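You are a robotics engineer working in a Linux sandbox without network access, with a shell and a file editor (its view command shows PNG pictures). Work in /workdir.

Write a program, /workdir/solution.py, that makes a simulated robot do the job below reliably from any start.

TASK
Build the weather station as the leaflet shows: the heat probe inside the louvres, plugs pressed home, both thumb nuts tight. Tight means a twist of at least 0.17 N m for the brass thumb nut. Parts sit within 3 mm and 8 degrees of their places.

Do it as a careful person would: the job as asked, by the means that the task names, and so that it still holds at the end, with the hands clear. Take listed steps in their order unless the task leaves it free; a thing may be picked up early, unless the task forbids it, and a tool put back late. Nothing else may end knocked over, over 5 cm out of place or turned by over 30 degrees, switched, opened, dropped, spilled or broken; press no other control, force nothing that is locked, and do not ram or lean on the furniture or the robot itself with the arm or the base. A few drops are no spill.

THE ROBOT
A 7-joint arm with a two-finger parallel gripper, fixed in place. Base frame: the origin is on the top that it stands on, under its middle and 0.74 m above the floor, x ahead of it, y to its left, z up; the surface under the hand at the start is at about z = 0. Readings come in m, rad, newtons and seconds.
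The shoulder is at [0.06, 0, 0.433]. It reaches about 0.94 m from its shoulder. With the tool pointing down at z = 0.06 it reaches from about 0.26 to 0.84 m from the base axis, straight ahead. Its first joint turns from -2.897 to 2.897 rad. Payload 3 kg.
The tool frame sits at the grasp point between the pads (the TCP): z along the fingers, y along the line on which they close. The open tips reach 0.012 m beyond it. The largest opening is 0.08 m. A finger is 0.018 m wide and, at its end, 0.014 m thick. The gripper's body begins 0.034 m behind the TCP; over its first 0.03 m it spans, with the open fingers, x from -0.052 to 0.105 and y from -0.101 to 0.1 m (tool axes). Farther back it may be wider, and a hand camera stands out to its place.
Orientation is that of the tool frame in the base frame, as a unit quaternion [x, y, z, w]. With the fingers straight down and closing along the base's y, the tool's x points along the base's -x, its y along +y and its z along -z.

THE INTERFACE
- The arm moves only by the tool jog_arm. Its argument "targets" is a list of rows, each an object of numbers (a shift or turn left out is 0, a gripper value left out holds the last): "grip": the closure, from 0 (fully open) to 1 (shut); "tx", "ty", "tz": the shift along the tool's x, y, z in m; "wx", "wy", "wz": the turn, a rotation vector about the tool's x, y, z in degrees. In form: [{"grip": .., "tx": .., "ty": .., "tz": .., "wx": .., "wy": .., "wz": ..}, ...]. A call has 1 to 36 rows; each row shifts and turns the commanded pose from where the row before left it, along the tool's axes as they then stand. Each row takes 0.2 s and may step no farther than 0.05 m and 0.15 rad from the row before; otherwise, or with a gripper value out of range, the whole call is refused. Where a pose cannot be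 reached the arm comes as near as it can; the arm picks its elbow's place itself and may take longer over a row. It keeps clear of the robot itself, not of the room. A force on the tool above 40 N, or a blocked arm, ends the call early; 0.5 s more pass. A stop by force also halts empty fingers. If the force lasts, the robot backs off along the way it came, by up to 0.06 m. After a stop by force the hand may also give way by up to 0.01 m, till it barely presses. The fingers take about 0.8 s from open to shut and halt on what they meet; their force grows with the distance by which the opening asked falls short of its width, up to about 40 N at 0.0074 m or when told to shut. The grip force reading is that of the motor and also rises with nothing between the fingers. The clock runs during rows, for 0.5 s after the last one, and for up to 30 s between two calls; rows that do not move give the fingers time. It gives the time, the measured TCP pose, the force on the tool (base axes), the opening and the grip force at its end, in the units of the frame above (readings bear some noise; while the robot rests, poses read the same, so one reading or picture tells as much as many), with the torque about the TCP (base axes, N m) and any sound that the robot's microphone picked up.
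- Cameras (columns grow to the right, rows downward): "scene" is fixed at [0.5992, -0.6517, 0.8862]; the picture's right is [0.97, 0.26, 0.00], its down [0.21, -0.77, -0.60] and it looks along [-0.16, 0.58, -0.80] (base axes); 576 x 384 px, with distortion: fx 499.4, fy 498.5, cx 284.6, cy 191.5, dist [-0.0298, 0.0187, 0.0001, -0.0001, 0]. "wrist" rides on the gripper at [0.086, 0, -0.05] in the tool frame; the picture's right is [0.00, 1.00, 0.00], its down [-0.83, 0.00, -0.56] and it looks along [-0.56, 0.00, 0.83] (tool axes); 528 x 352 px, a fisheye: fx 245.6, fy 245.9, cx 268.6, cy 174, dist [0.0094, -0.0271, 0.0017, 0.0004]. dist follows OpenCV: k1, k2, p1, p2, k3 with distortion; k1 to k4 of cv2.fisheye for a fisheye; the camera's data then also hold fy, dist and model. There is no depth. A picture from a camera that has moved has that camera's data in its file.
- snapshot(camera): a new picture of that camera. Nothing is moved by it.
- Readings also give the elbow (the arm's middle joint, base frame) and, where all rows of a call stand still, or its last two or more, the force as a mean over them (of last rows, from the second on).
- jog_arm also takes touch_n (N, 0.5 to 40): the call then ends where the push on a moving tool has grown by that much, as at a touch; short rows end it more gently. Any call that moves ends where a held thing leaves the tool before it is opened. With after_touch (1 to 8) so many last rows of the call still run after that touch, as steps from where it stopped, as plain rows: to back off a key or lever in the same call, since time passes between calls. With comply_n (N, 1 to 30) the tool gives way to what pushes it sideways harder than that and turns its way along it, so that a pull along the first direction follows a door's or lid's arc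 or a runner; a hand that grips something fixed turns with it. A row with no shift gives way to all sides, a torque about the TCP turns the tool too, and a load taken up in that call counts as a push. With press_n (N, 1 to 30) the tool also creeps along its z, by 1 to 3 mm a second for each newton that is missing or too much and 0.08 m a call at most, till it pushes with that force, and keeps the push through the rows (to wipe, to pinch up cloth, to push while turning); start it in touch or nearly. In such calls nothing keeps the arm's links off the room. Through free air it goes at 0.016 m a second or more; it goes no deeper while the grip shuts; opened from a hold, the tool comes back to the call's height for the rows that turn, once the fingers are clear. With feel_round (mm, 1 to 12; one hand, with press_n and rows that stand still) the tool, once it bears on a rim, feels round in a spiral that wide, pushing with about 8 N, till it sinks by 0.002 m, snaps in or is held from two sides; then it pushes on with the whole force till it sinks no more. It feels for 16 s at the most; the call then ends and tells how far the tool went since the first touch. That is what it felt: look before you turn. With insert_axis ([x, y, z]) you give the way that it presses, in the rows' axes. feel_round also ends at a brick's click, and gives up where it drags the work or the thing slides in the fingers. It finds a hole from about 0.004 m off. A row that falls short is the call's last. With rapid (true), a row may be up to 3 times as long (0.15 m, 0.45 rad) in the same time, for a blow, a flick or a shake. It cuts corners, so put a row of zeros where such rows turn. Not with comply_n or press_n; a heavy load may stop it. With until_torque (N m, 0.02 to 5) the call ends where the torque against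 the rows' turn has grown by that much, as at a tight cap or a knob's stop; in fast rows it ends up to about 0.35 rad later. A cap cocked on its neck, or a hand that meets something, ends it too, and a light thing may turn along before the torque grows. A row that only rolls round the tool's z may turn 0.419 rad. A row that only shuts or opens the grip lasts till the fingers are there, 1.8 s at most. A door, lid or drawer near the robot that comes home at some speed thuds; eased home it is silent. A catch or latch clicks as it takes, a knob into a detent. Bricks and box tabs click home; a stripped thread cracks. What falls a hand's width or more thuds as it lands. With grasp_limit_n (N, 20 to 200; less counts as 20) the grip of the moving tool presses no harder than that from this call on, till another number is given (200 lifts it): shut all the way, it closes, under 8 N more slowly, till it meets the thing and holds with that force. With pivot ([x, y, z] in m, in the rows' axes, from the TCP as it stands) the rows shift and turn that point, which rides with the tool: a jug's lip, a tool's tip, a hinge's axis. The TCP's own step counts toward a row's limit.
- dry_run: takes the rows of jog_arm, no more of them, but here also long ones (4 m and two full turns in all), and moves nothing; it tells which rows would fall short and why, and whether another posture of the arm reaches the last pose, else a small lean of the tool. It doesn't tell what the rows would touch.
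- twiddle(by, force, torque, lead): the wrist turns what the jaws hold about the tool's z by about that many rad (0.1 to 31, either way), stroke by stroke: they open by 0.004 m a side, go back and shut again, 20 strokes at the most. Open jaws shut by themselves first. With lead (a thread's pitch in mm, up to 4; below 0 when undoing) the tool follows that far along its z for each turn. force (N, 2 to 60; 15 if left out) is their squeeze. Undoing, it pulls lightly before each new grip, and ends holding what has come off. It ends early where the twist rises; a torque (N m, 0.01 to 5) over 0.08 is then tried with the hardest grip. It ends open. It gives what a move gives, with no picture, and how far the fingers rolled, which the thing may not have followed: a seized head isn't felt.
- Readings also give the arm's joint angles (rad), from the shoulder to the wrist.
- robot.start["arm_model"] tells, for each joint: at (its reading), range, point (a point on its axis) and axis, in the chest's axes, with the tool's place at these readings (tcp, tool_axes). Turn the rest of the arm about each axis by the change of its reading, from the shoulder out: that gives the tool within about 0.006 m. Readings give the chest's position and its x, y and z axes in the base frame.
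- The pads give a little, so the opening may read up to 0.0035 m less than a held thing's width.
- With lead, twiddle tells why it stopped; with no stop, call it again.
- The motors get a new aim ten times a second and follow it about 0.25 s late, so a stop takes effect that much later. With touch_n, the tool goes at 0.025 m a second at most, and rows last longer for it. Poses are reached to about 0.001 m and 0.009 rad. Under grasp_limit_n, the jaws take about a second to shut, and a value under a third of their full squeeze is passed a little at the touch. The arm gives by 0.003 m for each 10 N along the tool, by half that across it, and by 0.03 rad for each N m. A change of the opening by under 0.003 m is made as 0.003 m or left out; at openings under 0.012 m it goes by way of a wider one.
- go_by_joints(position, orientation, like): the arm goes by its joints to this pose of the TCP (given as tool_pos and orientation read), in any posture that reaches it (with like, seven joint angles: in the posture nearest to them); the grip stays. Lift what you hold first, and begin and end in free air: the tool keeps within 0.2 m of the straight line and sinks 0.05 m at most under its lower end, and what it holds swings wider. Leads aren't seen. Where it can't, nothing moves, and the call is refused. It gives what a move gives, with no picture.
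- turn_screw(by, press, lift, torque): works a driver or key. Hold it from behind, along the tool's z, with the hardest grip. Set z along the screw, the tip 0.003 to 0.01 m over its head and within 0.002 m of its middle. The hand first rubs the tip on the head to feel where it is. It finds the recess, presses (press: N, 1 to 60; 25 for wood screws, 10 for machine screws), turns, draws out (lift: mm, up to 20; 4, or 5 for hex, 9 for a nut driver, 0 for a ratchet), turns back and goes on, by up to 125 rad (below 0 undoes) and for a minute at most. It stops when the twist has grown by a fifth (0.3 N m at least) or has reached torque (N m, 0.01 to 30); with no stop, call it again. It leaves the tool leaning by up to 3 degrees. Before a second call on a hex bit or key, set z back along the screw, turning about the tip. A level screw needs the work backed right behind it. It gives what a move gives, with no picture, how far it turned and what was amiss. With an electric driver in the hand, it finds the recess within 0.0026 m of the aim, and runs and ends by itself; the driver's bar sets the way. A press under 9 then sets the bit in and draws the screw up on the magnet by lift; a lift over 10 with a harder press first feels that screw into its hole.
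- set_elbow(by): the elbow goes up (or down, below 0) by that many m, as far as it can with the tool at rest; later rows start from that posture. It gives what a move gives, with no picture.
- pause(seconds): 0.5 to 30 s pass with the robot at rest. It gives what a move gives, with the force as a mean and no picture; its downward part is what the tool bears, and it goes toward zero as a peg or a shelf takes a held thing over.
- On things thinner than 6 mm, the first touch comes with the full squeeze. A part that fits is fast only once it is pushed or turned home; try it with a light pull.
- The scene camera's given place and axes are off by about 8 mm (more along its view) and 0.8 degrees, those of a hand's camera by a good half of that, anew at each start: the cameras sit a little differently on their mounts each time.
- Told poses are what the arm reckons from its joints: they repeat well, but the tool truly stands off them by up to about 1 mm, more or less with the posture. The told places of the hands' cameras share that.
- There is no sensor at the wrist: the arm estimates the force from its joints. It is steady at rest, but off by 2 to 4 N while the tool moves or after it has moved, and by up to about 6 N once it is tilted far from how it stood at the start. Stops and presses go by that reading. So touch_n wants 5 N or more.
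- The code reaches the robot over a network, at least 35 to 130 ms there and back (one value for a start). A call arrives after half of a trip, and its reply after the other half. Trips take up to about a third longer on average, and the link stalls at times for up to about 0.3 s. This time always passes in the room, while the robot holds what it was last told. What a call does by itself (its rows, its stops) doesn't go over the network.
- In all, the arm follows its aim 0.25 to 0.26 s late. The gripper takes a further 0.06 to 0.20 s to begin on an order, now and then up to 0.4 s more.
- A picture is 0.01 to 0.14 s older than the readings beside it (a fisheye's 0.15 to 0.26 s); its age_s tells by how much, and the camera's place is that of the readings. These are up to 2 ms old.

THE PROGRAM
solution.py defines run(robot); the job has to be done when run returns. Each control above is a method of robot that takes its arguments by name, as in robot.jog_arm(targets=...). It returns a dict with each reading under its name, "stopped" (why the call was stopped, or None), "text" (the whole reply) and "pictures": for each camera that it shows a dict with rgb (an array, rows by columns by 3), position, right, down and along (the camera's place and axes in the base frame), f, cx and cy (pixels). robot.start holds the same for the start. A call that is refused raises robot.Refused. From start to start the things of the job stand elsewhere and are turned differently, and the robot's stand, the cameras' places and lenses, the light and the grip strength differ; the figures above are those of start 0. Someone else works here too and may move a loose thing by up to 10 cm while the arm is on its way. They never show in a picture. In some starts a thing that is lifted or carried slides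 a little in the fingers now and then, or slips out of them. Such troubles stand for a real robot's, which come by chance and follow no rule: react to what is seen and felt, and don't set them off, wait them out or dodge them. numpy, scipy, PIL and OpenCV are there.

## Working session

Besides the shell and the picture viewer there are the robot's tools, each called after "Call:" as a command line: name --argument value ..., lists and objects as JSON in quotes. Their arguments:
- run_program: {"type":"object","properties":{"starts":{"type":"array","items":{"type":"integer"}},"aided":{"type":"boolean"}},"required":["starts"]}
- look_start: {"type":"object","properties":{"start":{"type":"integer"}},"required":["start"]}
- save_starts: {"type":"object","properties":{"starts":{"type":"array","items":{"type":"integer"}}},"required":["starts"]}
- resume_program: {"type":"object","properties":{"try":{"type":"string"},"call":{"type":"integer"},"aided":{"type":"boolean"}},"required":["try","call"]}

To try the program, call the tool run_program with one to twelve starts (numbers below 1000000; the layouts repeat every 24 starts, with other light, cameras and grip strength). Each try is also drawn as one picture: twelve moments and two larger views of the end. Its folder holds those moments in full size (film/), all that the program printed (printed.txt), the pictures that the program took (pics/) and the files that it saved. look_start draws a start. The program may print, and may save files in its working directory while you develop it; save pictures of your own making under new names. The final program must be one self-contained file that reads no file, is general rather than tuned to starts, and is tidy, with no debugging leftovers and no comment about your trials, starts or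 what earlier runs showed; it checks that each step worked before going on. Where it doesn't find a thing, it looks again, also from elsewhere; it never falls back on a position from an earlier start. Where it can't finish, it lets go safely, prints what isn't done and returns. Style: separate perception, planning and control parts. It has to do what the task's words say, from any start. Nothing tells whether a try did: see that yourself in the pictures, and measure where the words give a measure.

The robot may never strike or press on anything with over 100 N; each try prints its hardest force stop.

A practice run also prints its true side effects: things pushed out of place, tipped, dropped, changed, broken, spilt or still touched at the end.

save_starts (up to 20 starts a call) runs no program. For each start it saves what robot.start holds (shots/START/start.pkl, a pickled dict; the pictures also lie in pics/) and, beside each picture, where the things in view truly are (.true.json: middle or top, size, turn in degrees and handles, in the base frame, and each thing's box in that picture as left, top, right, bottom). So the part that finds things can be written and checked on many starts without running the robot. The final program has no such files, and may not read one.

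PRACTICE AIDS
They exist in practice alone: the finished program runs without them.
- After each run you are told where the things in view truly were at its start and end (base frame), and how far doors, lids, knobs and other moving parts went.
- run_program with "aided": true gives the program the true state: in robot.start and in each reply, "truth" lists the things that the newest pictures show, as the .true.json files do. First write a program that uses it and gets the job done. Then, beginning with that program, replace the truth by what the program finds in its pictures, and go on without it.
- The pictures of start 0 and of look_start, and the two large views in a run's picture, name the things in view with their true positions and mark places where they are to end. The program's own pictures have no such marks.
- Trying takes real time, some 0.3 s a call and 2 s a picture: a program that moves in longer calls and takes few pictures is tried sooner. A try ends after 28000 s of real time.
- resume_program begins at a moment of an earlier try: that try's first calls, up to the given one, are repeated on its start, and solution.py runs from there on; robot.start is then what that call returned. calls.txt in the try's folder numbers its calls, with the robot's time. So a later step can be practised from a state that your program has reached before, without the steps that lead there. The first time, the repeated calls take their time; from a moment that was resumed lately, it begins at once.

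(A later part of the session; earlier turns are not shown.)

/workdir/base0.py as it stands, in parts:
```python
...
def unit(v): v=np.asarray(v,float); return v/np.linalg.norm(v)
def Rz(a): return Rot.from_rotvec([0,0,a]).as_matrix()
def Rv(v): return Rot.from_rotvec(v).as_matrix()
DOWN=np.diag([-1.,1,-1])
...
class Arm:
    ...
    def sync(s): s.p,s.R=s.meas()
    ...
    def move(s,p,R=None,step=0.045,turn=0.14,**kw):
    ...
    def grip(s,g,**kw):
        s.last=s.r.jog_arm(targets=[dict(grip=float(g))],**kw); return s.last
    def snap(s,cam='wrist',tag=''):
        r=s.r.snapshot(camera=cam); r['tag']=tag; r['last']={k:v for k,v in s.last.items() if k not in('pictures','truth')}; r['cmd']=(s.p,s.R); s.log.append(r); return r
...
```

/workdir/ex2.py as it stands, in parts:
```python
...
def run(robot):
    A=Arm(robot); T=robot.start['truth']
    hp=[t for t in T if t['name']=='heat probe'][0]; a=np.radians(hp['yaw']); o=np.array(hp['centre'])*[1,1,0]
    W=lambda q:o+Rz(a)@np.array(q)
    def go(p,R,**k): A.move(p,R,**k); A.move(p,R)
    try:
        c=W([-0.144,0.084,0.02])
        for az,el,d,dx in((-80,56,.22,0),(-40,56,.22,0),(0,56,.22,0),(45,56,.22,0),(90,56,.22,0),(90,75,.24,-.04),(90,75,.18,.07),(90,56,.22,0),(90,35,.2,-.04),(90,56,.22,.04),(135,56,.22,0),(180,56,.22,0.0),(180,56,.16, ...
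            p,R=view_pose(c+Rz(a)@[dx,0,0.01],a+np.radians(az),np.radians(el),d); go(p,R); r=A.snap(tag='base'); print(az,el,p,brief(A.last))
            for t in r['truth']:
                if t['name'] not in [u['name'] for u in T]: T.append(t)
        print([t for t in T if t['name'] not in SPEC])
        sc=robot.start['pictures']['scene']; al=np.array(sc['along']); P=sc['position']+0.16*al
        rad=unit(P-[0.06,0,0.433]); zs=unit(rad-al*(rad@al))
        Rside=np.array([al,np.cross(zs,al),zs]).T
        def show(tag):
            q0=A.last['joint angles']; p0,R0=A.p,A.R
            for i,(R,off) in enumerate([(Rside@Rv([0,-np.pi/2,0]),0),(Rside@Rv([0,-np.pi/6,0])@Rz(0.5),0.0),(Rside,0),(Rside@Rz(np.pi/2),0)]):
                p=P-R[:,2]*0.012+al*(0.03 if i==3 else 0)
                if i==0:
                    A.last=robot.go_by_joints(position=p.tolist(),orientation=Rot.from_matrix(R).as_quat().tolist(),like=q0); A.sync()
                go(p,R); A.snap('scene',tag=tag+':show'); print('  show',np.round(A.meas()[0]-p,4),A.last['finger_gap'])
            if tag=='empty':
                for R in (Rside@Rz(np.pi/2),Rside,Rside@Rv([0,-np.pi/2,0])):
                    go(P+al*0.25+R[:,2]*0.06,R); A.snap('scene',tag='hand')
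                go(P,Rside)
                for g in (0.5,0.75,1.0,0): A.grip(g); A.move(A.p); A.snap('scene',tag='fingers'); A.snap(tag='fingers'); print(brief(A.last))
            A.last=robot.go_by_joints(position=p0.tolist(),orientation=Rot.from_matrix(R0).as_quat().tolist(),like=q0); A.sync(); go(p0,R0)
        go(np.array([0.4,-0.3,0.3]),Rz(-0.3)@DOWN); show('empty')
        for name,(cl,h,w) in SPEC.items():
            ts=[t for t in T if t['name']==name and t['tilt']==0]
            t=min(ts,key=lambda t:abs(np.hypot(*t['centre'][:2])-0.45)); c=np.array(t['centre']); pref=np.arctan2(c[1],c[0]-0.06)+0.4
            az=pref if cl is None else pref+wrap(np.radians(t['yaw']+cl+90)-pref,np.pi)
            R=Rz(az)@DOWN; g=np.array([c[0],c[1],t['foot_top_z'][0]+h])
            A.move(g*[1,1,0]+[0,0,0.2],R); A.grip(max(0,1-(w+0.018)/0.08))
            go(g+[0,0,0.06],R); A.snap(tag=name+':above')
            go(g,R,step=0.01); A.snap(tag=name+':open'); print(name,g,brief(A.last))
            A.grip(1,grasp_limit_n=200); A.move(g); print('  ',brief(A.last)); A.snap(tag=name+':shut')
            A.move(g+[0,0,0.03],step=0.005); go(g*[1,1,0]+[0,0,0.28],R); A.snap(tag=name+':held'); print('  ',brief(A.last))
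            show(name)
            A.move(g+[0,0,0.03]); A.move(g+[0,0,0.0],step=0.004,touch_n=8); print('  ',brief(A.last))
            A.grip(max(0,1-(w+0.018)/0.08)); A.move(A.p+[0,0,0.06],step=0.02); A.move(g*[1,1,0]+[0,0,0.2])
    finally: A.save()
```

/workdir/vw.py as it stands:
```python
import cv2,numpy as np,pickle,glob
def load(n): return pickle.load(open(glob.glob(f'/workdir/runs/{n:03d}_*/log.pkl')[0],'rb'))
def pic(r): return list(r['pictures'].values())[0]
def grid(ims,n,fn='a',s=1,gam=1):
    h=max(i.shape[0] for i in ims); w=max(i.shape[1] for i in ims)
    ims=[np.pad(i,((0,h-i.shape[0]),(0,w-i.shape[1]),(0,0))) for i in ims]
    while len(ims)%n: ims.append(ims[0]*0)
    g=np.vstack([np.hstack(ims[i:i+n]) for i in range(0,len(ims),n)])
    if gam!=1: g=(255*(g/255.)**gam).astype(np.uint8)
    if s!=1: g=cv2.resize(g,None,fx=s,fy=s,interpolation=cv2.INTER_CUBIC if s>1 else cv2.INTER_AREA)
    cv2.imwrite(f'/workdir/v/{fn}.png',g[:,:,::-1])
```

View /workdir/v/a.png

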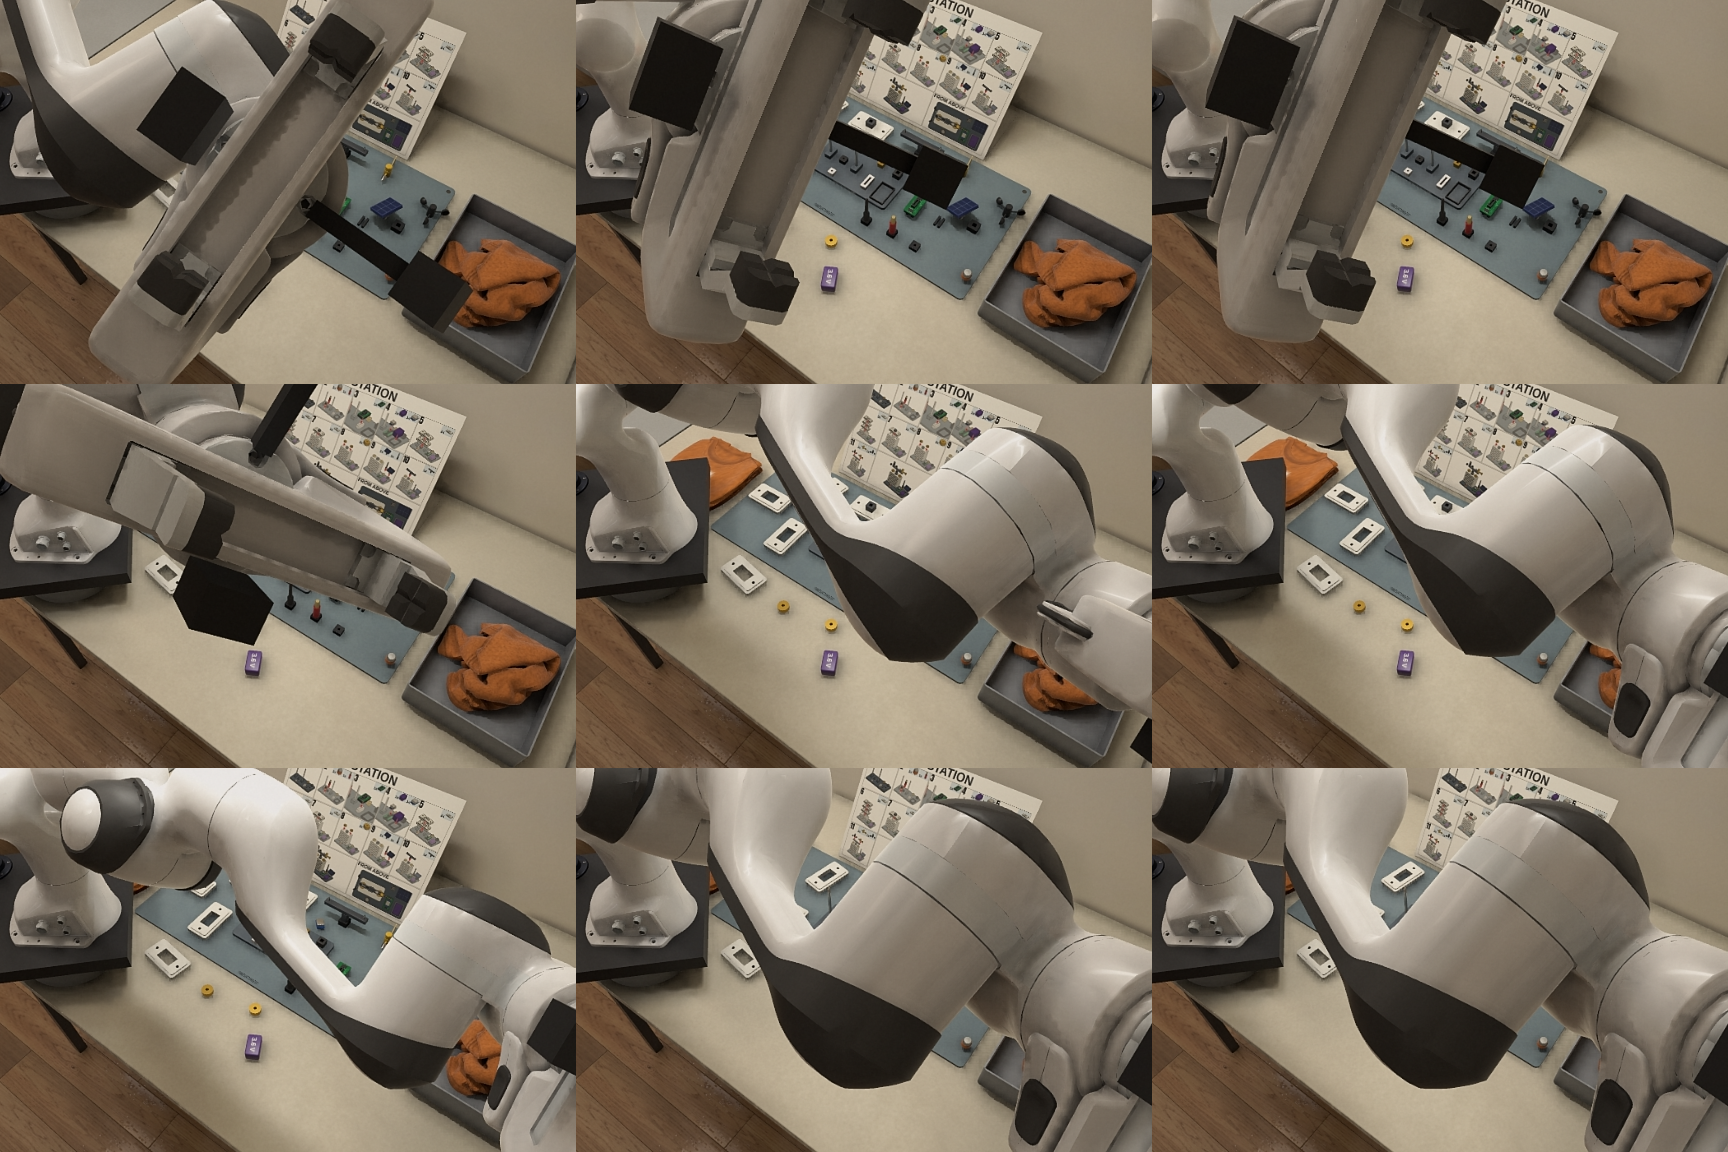

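View /workdir/v/b.png

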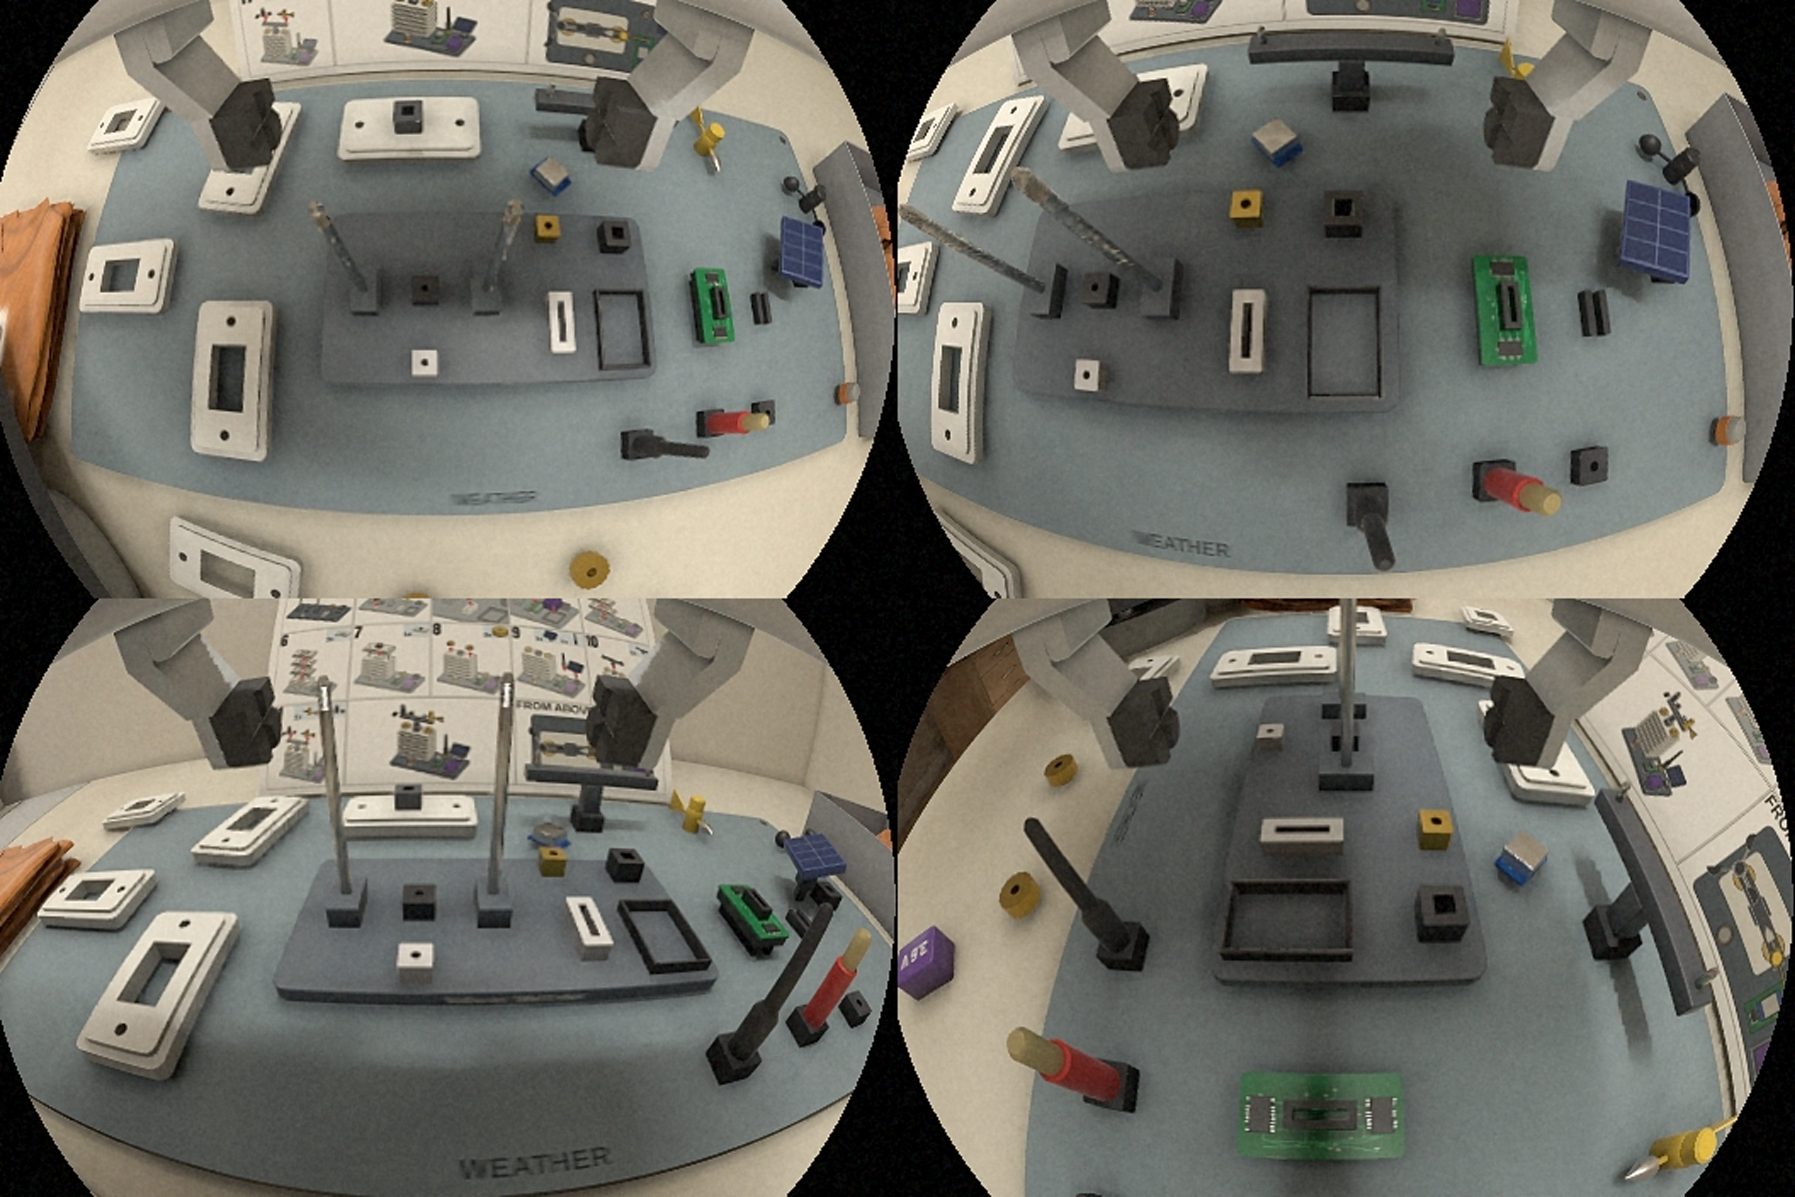

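Call:
save_starts --starts '[34,35,36,37,38,40,42,50,55,58,60,62,64,66,79,82,86,88,90,103]'

```text
shots/34: start.pkl, pics/000_scene.true.json, pics/000_wrist.true.json
shots/35: start.pkl, pics/000_scene.true.json, pics/000_wrist.true.json
shots/36: start.pkl, pics/000_scene.true.json, pics/000_wrist.true.json
shots/37: start.pkl, pics/000_scene.true.json, pics/000_wrist.true.json
shots/38: start.pkl, pics/000_scene.true.json, pics/000_wrist.true.json
shots/40: start.pkl, pics/000_scene.true.json, pics/000_wrist.true.json
shots/42: start.pkl, pics/000_scene.true.json, pics/000_wrist.true.json
shots/50: start.pkl, pics/000_scene.true.json, pics/000_wrist.true.json
shots/55: start.pkl, pics/000_scene.true.json, pics/000_wrist.true.json
shots/58: start.pkl, pics/000_scene.true.json, pics/000_wrist.true.json
shots/60: start.pkl, pics/000_scene.true.json, pics/000_wrist.true.json
shots/62: start.pkl, pics/000_scene.true.json, pics/000_wrist.true.json
shots/64: start.pkl, pics/000_scene.true.json, pics/000_wrist.true.json
shots/66: start.pkl, pics/000_scene.true.json, pics/000_wrist.true.json
shots/79: start.pkl, pics/000_scene.true.json, pics/000_wrist.true.json
shots/82: start.pkl, pics/000_scene.true.json, pics/000_wrist.true.json
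shots/86: start.pkl, pics/000_scene.true.json, pics/000_wrist.true.json
shots/88: start.pkl, pics/000_scene.true.json, pics/000_wrist.true.json
shots/90: start.pkl, pics/000_scene.true.json, pics/000_wrist.true.json
shots/103: start.pkl, pics/000_scene.true.json, pics/000_wrist.true.json
```

```bash
cd /workdir; python3 -c "
from base0 import *
for i in [34, 35, 36, 37, 38, 40, 42, 50, 55, 58, 60, 62, 64, 66, 79, 82, 86, 88, 90, 103]:
    s=pickle.load(open(f'shots/{i}/start.pkl','rb')); p=s['pictures']['scene']; w=s['pictures']['wrist']
    def sh(p):
        g=p['rgb'].astype(np.float32).mean(2); a=cv2.GaussianBlur(g,(0,0),0.6); b=cv2.GaussianBlur(g,(0,0),2)
        G=lambda x:np.hypot(*np.gradient(x))[80:-80,120:-120]
        return round(float(np.percentile(G(a),99.5)/np.percentile(G(b),99.5)),2), int(g[80:-80,120:-120].mean()), round(float(np.median(np.abs(g-cv2.GaussianBlur(g,(0,0),1.5)))),2)
    d=np.linalg.norm(p['position']+0.15*p['along']-[0.06,0,0.433])
    if d<0.8: print(i,p['position'],p['along'],p['f'],round(d,2),sh(p),sh(w))
from vw import *
L=load(6)
for i in (15,17): print(L[i]['last']['text'], L[i]['last'].keys())
"
```

```text
35 [ 0.6037 -0.0745  1.037 ] [-0.0678  0.2494 -0.966 ] 368.0 0.7 (2.28, 133, 1.17) (1.98, 116, 1.02)
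42 [ 0.173  -0.345   1.0348] [ 0.2138  0.2048 -0.9552] 410.9 0.57 (2.36, 124, 1.79) (2.41, 128, 1.09)
58 [0.6751 0.0234 1.0677] [-0.1766  0.1549 -0.972 ] 366.6 0.77 (2.26, 123, 1.14) (1.87, 128, 1.43)
64 [ 0.4753 -0.0422  1.0625] [ 0.0042  0.1928 -0.9812] 383.7 0.64 (2.61, 122, 1.66) (2.0, 126, 1.38)
82 [0.4842 0.0417 1.1008] [ 0.0091  0.0818 -0.9966] 360.2 0.67 (2.33, 128, 0.8) (2.02, 147, 0.66)
time_s: 50.4
tool_pos: [0.3628, -0.6506, 0.7719]
orientation: [0.446, 0.24, -0.173, 0.845]
ft_force: [-0.1, -0.5, -2.6]
mean force: [0.02, -0.47, -2.65]
moment: [-0.12, 0.23, 0.1]
finger_gap: 0.08
gripper_force: 0.0
joint angles: [0.192, 0.499, -1.567, 1.679, -2.861, 0.623, -2.012]
elbow: [0.2249, -0.052, 0.7099]
joints allow a turn about the tool's z of: [4.189, -2.094]
chest position: [-0.0002, -0.0001, 0.4328]
chest axes: [[1.0, 0.0, 0.0], [0.0, 1.0, 0.0], [0.0, 0.0, 1.0]] dict_keys(['stopped', 'text', 'time_s', 'tool_pos', 'orientation', 'ft_force', 'mean force', 'moment', 'finger_gap', 'gripper_force', 'joint angles', 'elbow', "joints allow a turn about the tool's z of", 'chest position', 'chest axes'])
time_s: 56.1
tool_pos: [0.3879, -0.6524, 0.7553]
orientation: [0.486, -0.144, 0.474, 0.72]
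ft_force: [-0.6, -0.5, -1.5]
mean force: [-0.58, -0.48, -1.48]
moment: [0.01, 0.46, -0.01]
finger_gap: 0.08
gripper_force: 0.1
joint angles: [-0.019, 0.243, -1.169, 1.688, -2.845, 0.717, -0.778]
elbow: [0.1661, -0.0778, 0.7322]
joints allow a turn about the tool's z of: [2.967, -4.014]
chest position: [-0.0002, -0.0001, 0.4328]
chest axes: [[1.0, 0.0, 0.0], [0.0, 1.0, 0.0], [0.0, 0.0, 1.0]] dict_keys(['stopped', 'text', 'time_s', 'tool_pos', 'orientation', 'ft_force', 'mean force', 'moment', 'finger_gap', 'gripper_force', 'joint angles', 'elbow', "joints allow a turn about the tool's z of", 'chest position', 'chest axes'])
```

```bash
cd /workdir; cat >> base0.py <<'E'
class Kin:
    def __init__(s,start):
        m=start['arm_model']; s.at=np.array(m['at']); s.lim=np.array(m['range']); o=np.array(start['chest position'])
        s.pt=np.array(m['point'])+o; s.ax=np.array([unit(a) for a in m['axis']]); s.tcp=np.array(m['tcp'])+o
        U,_,V=np.linalg.svd(np.array(m['tool_axes']).T); s.R=U@V
    def fk(s,q):
        R=np.eye(3); t=np.zeros(3); P=[];A=[]
        for i in range(7):
            P.append(R@s.pt[i]+t); A.append(R@s.ax[i])
            r=cv2.Rodrigues(s.ax[i]*(q[i]-s.at[i]))[0]; t=t+R@(s.pt[i]-r@s.pt[i]); R=R@r
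        return R@s.tcp+t,R@s.R,np.array(P),np.array(A)
    def ik(s,p,R,q,n=80,margin=0.15):
        q=np.array(q,float)
        for _ in range(n):
            pp,RR,P,A=s.fk(q); e=np.r_[p-pp,0.3*cv2.Rodrigues(R@RR.T)[0].ravel()]
            if np.linalg.norm(e)<1e-4: break
            J=np.r_[np.cross(A,pp-P).T,0.3*A.T]
            d=J.T@np.linalg.solve(J@J.T+1e-3*np.eye(6),e); q=np.clip(q+d*min(1,0.3/np.abs(d).max()),s.lim[:,0]+margin,s.lim[:,1]-margin)
        return q,np.linalg.norm(e)
E
python3 -c "
from base0 import *
from vw import *
s=pickle.load(open('shots/31/start.pkl','rb')); K=Kin(s)
for r in load(6)[::4]:
    l=r['last']; p,R,_,_=K.fk(l['joint angles']); print(((p-l['tool_pos'])*1000).round(1),Rot.from_matrix(R.T@Rot.from_quat(l['orientation']).as_matrix()).as_rotvec().round(4),l['joint angles'])
s=pickle.load(open('shots/42/start.pkl','rb')); K=Kin(s); sc=s['pictures']['scene']; al=unit(sc['along']); P=sc['position']+0.115*al
rad=unit(P-[0.06,0,0.433]); zs=unit(np.cross(rad,al)); print(zs)
rng=np.random.default_rng(0)
Rside=np.array([al,np.cross(zs,al),zs]).T
for q in ([-1.2,-0.3,0,1.6,1.3,1.3,0],[-1.2,-0.3,0,1.6,-1.3,1.3,-2]):
  for R in (Rside,Rside@Rz(np.pi/2),Rside@Rz(-np.pi/2),Rside@Rv([0,-np.pi/5,0]),Rside@Rv([0,-np.pi/2.4,0])):
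    q,e=K.ik(P,R,q); print(q.round(2),round(e,4))
"
```

```text
[0.4 0.1 0.3] [ 0.0015 -0.0007  0.0007] [0.187, 0.265, -0.237, 2.609, 0.229, 0.281, 1.92]
[-0.1 -0.4 -0. ] [-0.001   0.0005  0.0011] [-0.529, 0.202, 0.227, 2.728, -0.213, 0.222, -0.881]
[-0.6 -0.1 -0.2] [ 0.0002 -0.0017  0.0014] [-1.332, 0.49, 0.773, 2.906, -0.106, -0.192, -1.311]
[-0.1  0.3 -0.5] [0.0004 0.0025 0.0001] [-0.73, 0.531, 0.36, 2.395, -0.634, 0.298, -2.157]
[ 0.2 -0.1 -0.9] [-0.0012 -0.0021 -0.0007] [0.178, 0.646, -1.637, 1.663, -2.855, 0.581, -1.855]
[-0.2 -0.2 -0.2] [-0.0001 -0.0001  0.0004] [-0.672, 1.267, -0.833, 0.377, -1.667, 1.101, -3.014]
[-1.1 -0.3  0.8] [0.0007 0.0019 0.0017] [-0.798, 1.068, -0.801, 0.408, -1.934, 0.375, -2.84]
[-0.7 -0.7 -0.8] [-0.0003  0.0005  0.0025] [-0.798, 1.07, -0.801, 0.408, -1.934, 0.375, -2.84]
[ 0.  -0.1  0.2] [-0.0014  0.0008  0.0005] [-0.585, 0.536, 0.033, 1.709, -0.016, 0.894, -0.393]
[0.62794393 0.72019587 0.29496496]
[-1.03 -0.21 -0.56  1.75  1.9   2.39 -1.27] 0.0
[-0.96 -0.22 -0.62  1.75  1.88  2.37  0.3 ] 0.0
[-1.09 -0.2  -0.51  1.75  1.92  2.4  -2.84] 0.0
[-0.87 -0.47 -0.51  2.22  2.3   2.1  -1.25] 0.0
[-0.3  -0.86 -0.63  2.46  2.71  1.72 -1.61] 0.0001
[-2.71 -0.67  1.07  1.93 -2.71  2.78 -0.35] 0.1832
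[-2.71 -0.67  1.07  1.93 -2.71  2.78  1.23] 0.1832
[-2.71 -0.67  1.07  1.93 -2.71  2.78 -1.92] 0.1832
[-2.69 -0.8   0.94  2.26 -2.71  2.31 -0.37] 0.0001
[-2.19 -0.99  0.74  2.43 -2.5   1.57 -0.56] 0.0001
```

```bash
cd /workdir; python3 - <<'E'
s=open('ex2.py').read()
a=s.index("        sc=robot.start"); b=s.index("        for name,(cl,h,w)")
s=s[:a]+'''        K=Kin(robot.start); sc=robot.start['pictures']['scene']; al=unit(sc['along']); P=sc['position']+0.115*al
        rad=unit(P-[0.06,0,0.433]); zs=unit(np.cross(rad,al)); Rside=np.array([al,np.cross(zs,al),zs]).T
        def joints(q,n=1):
            q0=np.array(A.last['joint angles'])
            for i in range(1,n+1):
                qi=q0+(np.array(q)-q0)*i/n; p,R,_,_=K.fk(qi)
                A.last=robot.go_by_joints(position=p.tolist(),orientation=Rot.from_matrix(R).as_quat().tolist(),like=qi.tolist()); A.sync()
        def show(tag,far=0):
            q0=A.last['joint angles']; p0,R0=A.p,A.R; qs=[-1.03,-0.21,-0.56,1.75,1.9,2.39,-1.27]
            for i,R in enumerate([Rside,Rside@Rz(np.pi/2),Rside@Rv([0,-np.pi/5,0])@Rz(0.6),Rside@Rv([0,-np.pi/2.5,0])]):
                q,e=K.ik(P-R[:,2]*0.012+al*far,R,qs); joints(q,3 if i==0 else 1); A.move(A.p); A.snap('scene',tag=tag+':show'); print('  show',e,A.last['finger_gap'])
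                if tag=='empty' and i in(0,3):
                    for g in (0.5,0.75,1.0,0): 
                        A.grip(g); A.move(A.p)
                        if g>0.6: A.snap('scene',tag='fingers')
                        if i==0: A.snap(tag='fingers')
            if tag=='empty':
                for R in (Rside@Rz(np.pi/2),Rside):
                    q,e=K.ik(P+al*0.2+R[:,2]*0.08+rad*0.05,R,qs); joints(q); A.move(A.p); A.snap('scene',tag='hand')
            joints(qs); joints(q0,3); go(p0,R0)
        go(np.array([0.4,-0.3,0.3]),Rz(-0.3)@DOWN); show('empty')
'''+s[b:]
s=s.replace("def go(p,R,**k): A.move(p,R,**k); A.move(p,R)","def go(p,R,**k): A.move(p,R,**k); A.sync(); A.move(p,R)")
s=s.replace("show(name)","show(name,0.03 if w>0.05 or name=='cross arm' else 0)")
open('ex2.py','w').write(s)
E
cat base0.py ex2.py > solution.py
```

```text
(no output)
```

Call:
run_program --starts '[42]' --aided true

```text
start 42: the program crashed; ended at 57 s after 67 calls; force stops 0; side effects: none; picture: runs/008_start42/film.png
truly, at the start (base frame, m): purple cell pack middle [0.33, -0.197, 0.011], turned 126.0 degrees; screen louvre middle [0.214, 0.076, 0.014], turned -45.0 degrees; screen louvre middle [0.281, 0.144, 0.014], turned -45.0 degrees; screen louvre middle [0.4, 0.26, 0.011], turned 78.0 degrees; screen louvre middle [0.278, -0.062, 0.011], turned 80.0 degrees; screen louvre middle [0.408, 0.112, 0.014], turned 45.0 degrees; screen roof middle [0.513, 0.073, 0.021], turned -35.0 degrees; cup wheel middle [0.785, -0.192, 0.022], turned 29.0 degrees; wind vane middle [0.659, -0.129, 0.022], turned 45.0 degrees; heat probe middle [0.509, -0.233, 0.039], turned -45.0 degrees; smoke sniffer middle [0.548, -0.306, 0.019], turned 167.0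 degrees; logger board middle [0.569, -0.18, 0.019], turned -45.0 degrees; radio module middle [0.598, -0.134, 0.014], turned -133.0 degrees; brass thumb nut middle [0.414, -0.298, 0.007], turned 27.0 degrees; brass thumb nut middle [0.521, -0.375, 0.007], turned -83.0 degrees; cross arm middle [0.615, -0.035, 0.037], turned -45.0 degrees
truly, at the end (base frame, m): purple cell pack middle [0.33, -0.197, 0.011], turned 126.0 degrees; screen louvre middle [0.214, 0.076, 0.014], turned -45.0 degrees; screen louvre middle [0.281, 0.144, 0.014], turned -45.0 degrees; screen louvre middle [0.4, 0.26, 0.011], turned 78.0 degrees; screen louvre middle [0.278, -0.062, 0.011], turned 80.0 degrees; screen louvre middle [0.408, 0.112, 0.014], turned 45.0 degrees; screen roof middle [0.513, 0.073, 0.021], turned -35.0 degrees; cup wheel middle [0.785, -0.192, 0.022], turned 29.0 degrees; wind vane middle [0.659, -0.129, 0.022], turned 45.0 degrees; heat probe middle [0.509, -0.233, 0.039], turned -45.0 degrees; smoke sniffer middle [0.548, -0.306, 0.019], turned 167.0 degrees; logger board middle [0.569, -0.18, 0.019], turned -45.0 degrees; radio module middle [0.598, -0.134, 0.014], turned -133.0 degrees; cross arm middle [0.615, -0.035, 0.037], turned -45.0 degrees; stub aerial middle [0.462, -0.196, 0.049], turned -45.0 degrees; solar panel middle [0.686, -0.197, 0.032], turned 140.0 degrees
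ce=[-1.9, 0.0, 0.2] finger_gap=0.08 gripper_force=0.0 stopped=None
90 56 [ 0.44025018 -0.09810307  0.16203818] time_s=20.9 tool_pos=[0.4408, -0.0986, 0.1622] ft_force=[-0.3, 0.1, -1.0] finger_gap=0.08 gripper_force=0.0 stopped=None
90 35 [ 0.3918398  -0.08994491  0.12845579] time_s=23.0 tool_pos=[0.392, -0.0894, 0.1292] ft_force=[1.8, 1.3, -1.1] finger_gap=0.08 gripper_force=0.0 stopped=None
90 56 [ 0.46853445 -0.12638734  0.16203818] time_s=25.3 tool_pos=[0.468, -0.1259, 0.1615] ft_force=[0.3, 0.1, -0.1] finger_gap=0.08 gripper_force=0.1 stopped=None
135 56 [ 0.46657359 -0.10900659  0.16203818] time_s=27.9 tool_pos=[0.4666, -0.1096, 0.1622] ft_force=[-1.7, -0.2, -1.1] finger_gap=0.08 gripper_force=0.1 stopped=None
180 56 [ 0.49289701 -0.09810307  0.16203818] time_s=30.6 tool_pos=[0.4933, -0.098, 0.1618] ft_force=[-0.8, -0.6, 0.3] finger_gap=0.08 gripper_force=0.1 stopped=None
180 56 [ 0.51866994 -0.123876    0.11229592] time_s=32.4 tool_pos=[0.5189, -0.1247, 0.1122] ft_force=[-1.4, 0.6, -1.4] finger_gap=0.08 gripper_force=0.0 stopped=None
90 56 [ 0.45811492 -0.17923327  0.22836118] time_s=36.2 tool_pos=[0.4584, -0.1793, 0.2286] ft_force=[-1.3, -0.9, -1.4] finger_gap=0.08 gripper_force=0.0 stopped=None
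[]
  show 4.036780402078706e-05 0.08
  show 1.9702154551179236e-05 0.08
Traceback (most recent call last):
  File "solution.py", line 115, in run
    go(np.array([0.4,-0.3,0.3]),Rz(-0.3)@DOWN); show('empty')
                                                ~~~~^^^^^^^^^
  File "solution.py", line 105, in show
    q,e=K.ik(P-R[:,2]*0.012+al*far,R,qs); joints(q,3 if i==0 else 1); A.move(A.p); A.snap('scene',tag=tag+':show'); print('  show',e,A.last['finger_gap'])
                                          ~~~~~~^^^^^^^^^^^^^^^^^^^^
  File "solution.py", line 101, in joints
    A.last=robot.go_by_joints(position=p.tolist(),orientation=Rot.from_matrix(R).as_quat().tolist(),like=qi.tolist()); A.sync()
           ~~~~~~~~~~~~~~~~~~^^^^^^^^^^^^^^^^^^^^^^^^^^^^^^^^^^^^^^^^^^^^^^^^^^^^^^^^^^^^^^^^^^^^^^^^^^^^^^^^^^^^^^^^
Refused: it found no way there; nothing moved
```

```bash
cd /workdir; grep -v show runs/007*/printed.txt | tail -n +16 | sed 's/tool_pos=//;s/ft_force=//;s/finger_gap=//;s/gripper_force=//;s/stopped=//;s/time_s=//' | cut -c1-170 | head -42
```

```text
grep: runs/007*/printed.txt: No such file or directory
```

```bash
cd /workdir; python3 - <<'E'
s=open('ex2.py').read()
s=s.replace("""                A.last=robot.go_by_joints(position=p.tolist(),orientation=Rot.from_matrix(R).as_quat().tolist(),like=qi.tolist()); A.sync()
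""","""                try: A.last=robot.go_by_joints(position=p.tolist(),orientation=Rot.from_matrix(R).as_quat().tolist(),like=qi.tolist()); A.sync()
                except robot.Refused as e:
                    A.move(p,R); A.sync(); print('  show refused',qi.round(2),A.last['joint angles'],(A.p-p).round(4))
""")
a=s.index("((-80,56"); b=s.index(":\n",a)
s=s[:a]+"((90,56,.3,0.17),)"+s[b:]
s=s.replace("        for name,(cl,h,w)","        T.append(dict(name='stub aerial',centre=[0.462,-0.196,0.049],yaw=-45,tilt=0,foot_top_z=[0.007,0.09])); T.append(dict(name='solar panel',centre=[0.686,-0.197,0.032],yaw=140,tilt=0,foot_top_z=[0.006,0.058]))\n        for name,(cl,h,w)")
open('ex2.py','w').write(s)
E
cat base0.py ex2.py > solution.py; python3 -c "
from vw import *
L=load(8); print([(i,r['tag'],list(r['pictures'])[0],r['last']['joint angles']) for i,r in enumerate(L)][14::7])
grid([pic(L[i])['rgb'] for i in (14,16,18,21)],2,gam=0.6,s=1.4)
"
```

```text
[(14, 'empty:show', 'scene', [-1.054, -0.178, -0.567, 1.738, 1.923, 2.419, -1.265]), (21, 'empty:show', 'scene', [-0.963, -0.187, -0.646, 1.731, 1.899, 2.405, 0.302])]
```

View /workdir/v/a.png

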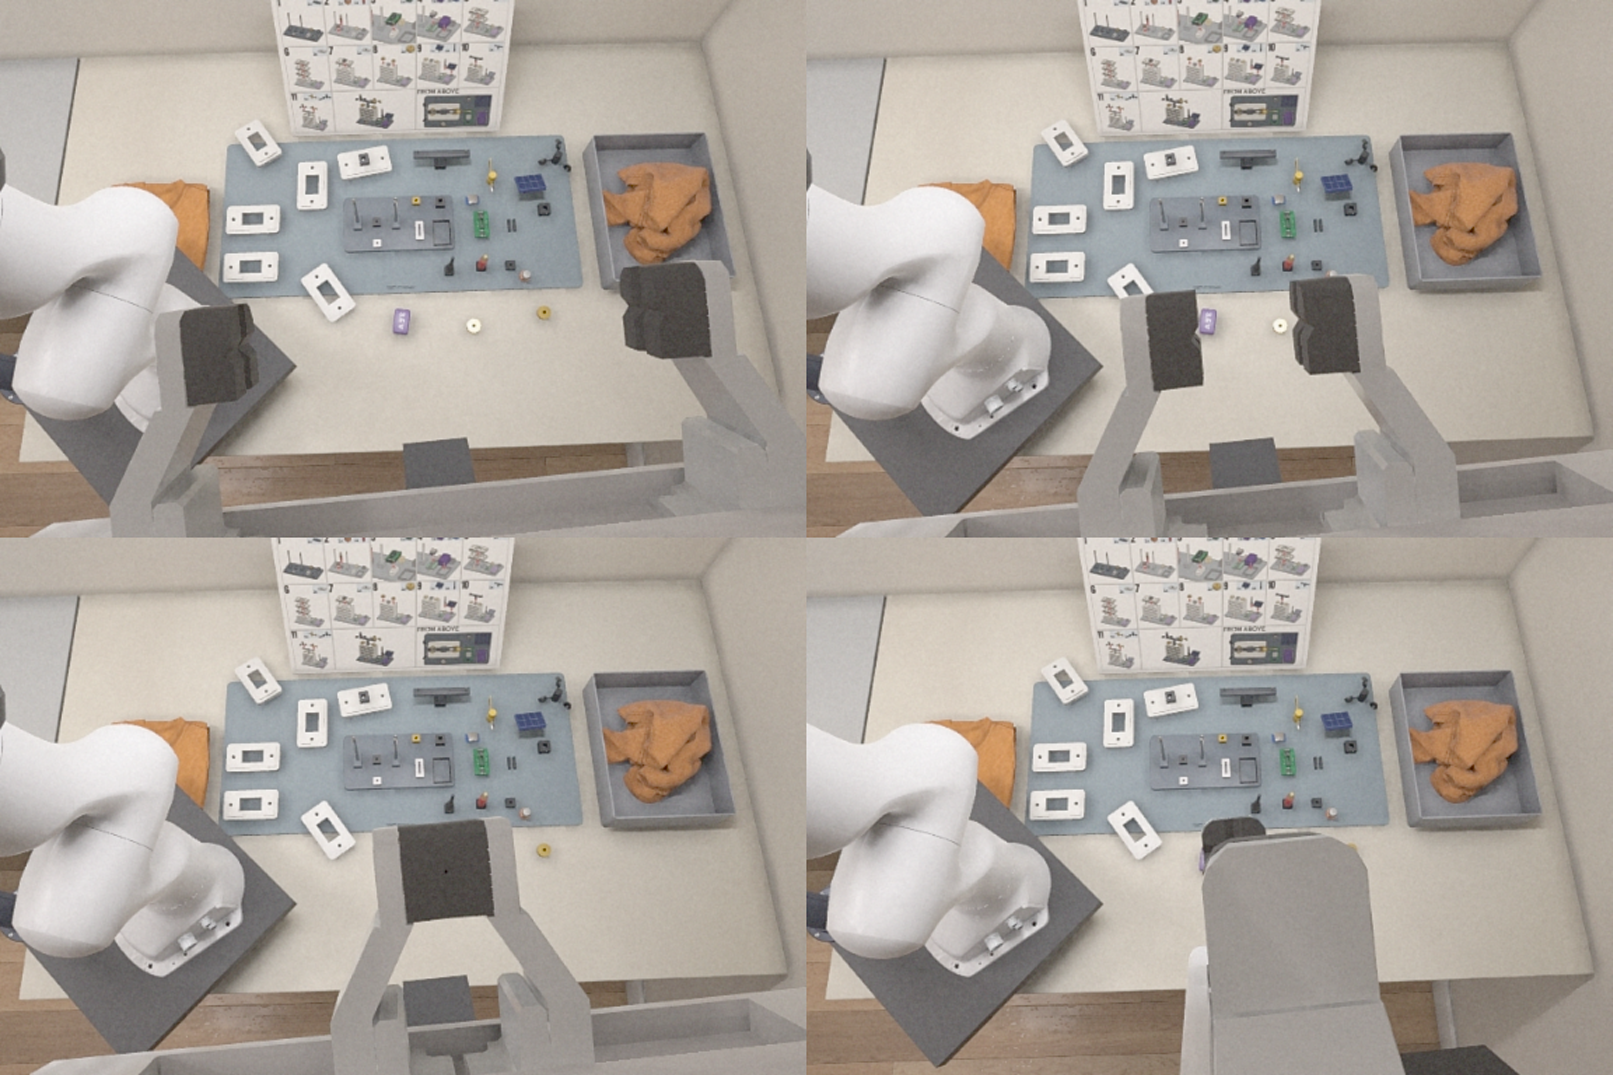

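Call:
run_program --starts '[42]' --aided true

```text
start 42: the program ran to its end; ended at 670 s after 602 calls; force stops 2, the hardest at 40 N; side effects: none; picture: runs/009_start42/film.png
truly, at the start (base frame, m): purple cell pack middle [0.33, -0.197, 0.011], turned 126.0 degrees; screen louvre middle [0.214, 0.076, 0.014], turned -45.0 degrees; screen louvre middle [0.281, 0.144, 0.014], turned -45.0 degrees; screen louvre middle [0.4, 0.26, 0.011], turned 78.0 degrees; screen louvre middle [0.278, -0.062, 0.011], turned 80.0 degrees; screen louvre middle [0.408, 0.112, 0.014], turned 45.0 degrees; screen roof middle [0.513, 0.073, 0.021], turned -35.0 degrees; cup wheel middle [0.785, -0.192, 0.022], turned 29.0 degrees; wind vane middle [0.659, -0.129, 0.022], turned 45.0 degrees; heat probe middle [0.509, -0.233, 0.039], turned -45.0 degrees; smoke sniffer middle [0.548, -0.306, 0.019], turned 167.0 degrees; logger board middle [0.569, -0.18, 0.019], turned -45.0 degrees; radio module middle [0.598, -0.134, 0.014], turned -133.0 degrees; brass thumb nut middle [0.414, -0.298, 0.007], turned 27.0 degrees; brass thumb nut middle [0.521, -0.375, 0.007], turned -83.0 degrees; cross arm middle [0.615, -0.035, 0.037], turned -45.0 degrees
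truly, at the end (base frame, m): purple cell pack middle [0.327, -0.198, 0.011], turned 127.0 degrees; screen louvre middle [0.214, 0.076, 0.014], turned -45.0 degrees; screen louvre middle [0.281, 0.144, 0.014], turned -45.0 degrees; screen louvre middle [0.279, -0.064, 0.011], turned 80.0 degrees; screen louvre middle [0.404, 0.11, 0.014], turned 45.0 degrees; screen roof middle [0.513, 0.073, 0.021], turned -35.0 degrees; cup wheel middle [0.784, -0.188, 0.022], turned 30.0 degrees; wind vane middle [0.658, -0.131, 0.022], turned 45.0 degrees; heat probe middle [0.509, -0.233, 0.039], turned -46.0 degrees; smoke sniffer middle [0.55, -0.306, 0.019], turned 171.0 degrees; logger board middle [0.573, -0.175, 0.019], turned -46.0 degrees; radio module middle [0.597, -0.131, 0.014], turned -133.0 degrees; brass thumb nut middle [0.41, -0.297, 0.007], turned 15.0 degrees; brass thumb nut middle [0.521, -0.375, 0.007], turned -83.0 degrees; cross arm middle [0.628, -0.048, 0.039], turned -45.0 degrees; stub aerial middle [0.462, -0.196, 0.049], turned -46.0 degrees
as the tool got
   time_s=568.5 tool_pos=[0.6151, -0.0347, 0.0616] ft_force=[-0.8, -0.1, 1.5] finger_gap=0.0133 gripper_force=42.1 stopped=stopped in row 7: the force on the tool changed by as much as was asked; the commanded pose now lies on the row's line, as far along as the tool got
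wind vane [ 0.659 -0.129  0.036] time_s=580.2 tool_pos=[0.6593, -0.1292, 0.0363] ft_force=[-0.6, 0.1, -0.1] finger_gap=0.0323 gripper_force=0.0 stopped=None
   time_s=582.3 tool_pos=[0.6592, -0.1291, 0.0362] ft_force=[-1.0, 0.0, 0.4] finger_gap=0.0146 gripper_force=42.1 stopped=None
   time_s=586.7 tool_pos=[0.6599, -0.1291, 0.2803] ft_force=[-1.2, -0.6, 0.2] finger_gap=0.0146 gripper_force=41.7 stopped=None
  show 4.036780402078706e-05 0.0146
  show refused [-0.97 -0.18 -0.64  1.73  1.9   2.41  0.3 ] [-0.911, -0.195, -0.688, 1.735, 1.883, 2.391, 0.293] [ 0.0008 -0.     -0.0006]
  show 1.9702154551179236e-05 0.0146
  show refused [-0.89 -0.45 -0.52  2.23  2.3   2.14 -0.65] [-0.887, -0.459, -0.52, 2.234, 2.295, 2.129, -0.648] [-0.0004  0.0002 -0.0006]
  show 3.11476892511315e-05 0.0146
  show 8.65603920339572e-05 0.0146
STOP stopped in row 8: the force on the tool changed by as much as was asked; the commanded pose now lies on the row's line, as far along as the tool got
   time_s=617.3 tool_pos=[0.6593, -0.1305, 0.0378] ft_force=[-1.4, -0.8, 2.4] finger_gap=0.0146 gripper_force=41.9 stopped=stopped in row 8: the force on the tool changed by as much as was asked; the commanded pose now lies on the row's line, as far along as the tool got
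cup wheel [ 0.785 -0.192  0.036] time_s=627.9 tool_pos=[0.7851, -0.1921, 0.0359] ft_force=[0.0, -0.9, 0.2] finger_gap=0.0336 gripper_force=0.0 stopped=None
   time_s=629.9 tool_pos=[0.7852, -0.1919, 0.0358] ft_force=[-0.8, -0.5, 0.0] finger_gap=0.0146 gripper_force=42.2 stopped=None
   time_s=634.3 tool_pos=[0.7854, -0.1921, 0.2804] ft_force=[-0.3, -0.9, 0.0] finger_gap=0.0146 gripper_force=42.0 stopped=None
  show 4.036780402078706e-05 0.0146
  show refused [-0.97 -0.18 -0.64  1.73  1.9   2.41  0.3 ] [-0.902, -0.201, -0.695, 1.737, 1.881, 2.388, 0.297] [-0.0007  0.0006  0.0005]
  show 1.9702154551179236e-05 0.0146
  show refused [-0.89 -0.45 -0.52  2.23  2.3   2.14 -0.65] [-0.908, -0.45, -0.506, 2.229, 2.3, 2.138, -0.642] [ 0.0001 -0.0002 -0.0002]
  show 3.11476892511315e-05 0.0146
  show 8.65603920339572e-05 0.0146
   time_s=666.7 tool_pos=[0.785, -0.1924, 0.0351] ft_force=[-0.5, 0.6, 0.8] finger_gap=0.0146 gripper_force=42.1 stopped=None
```

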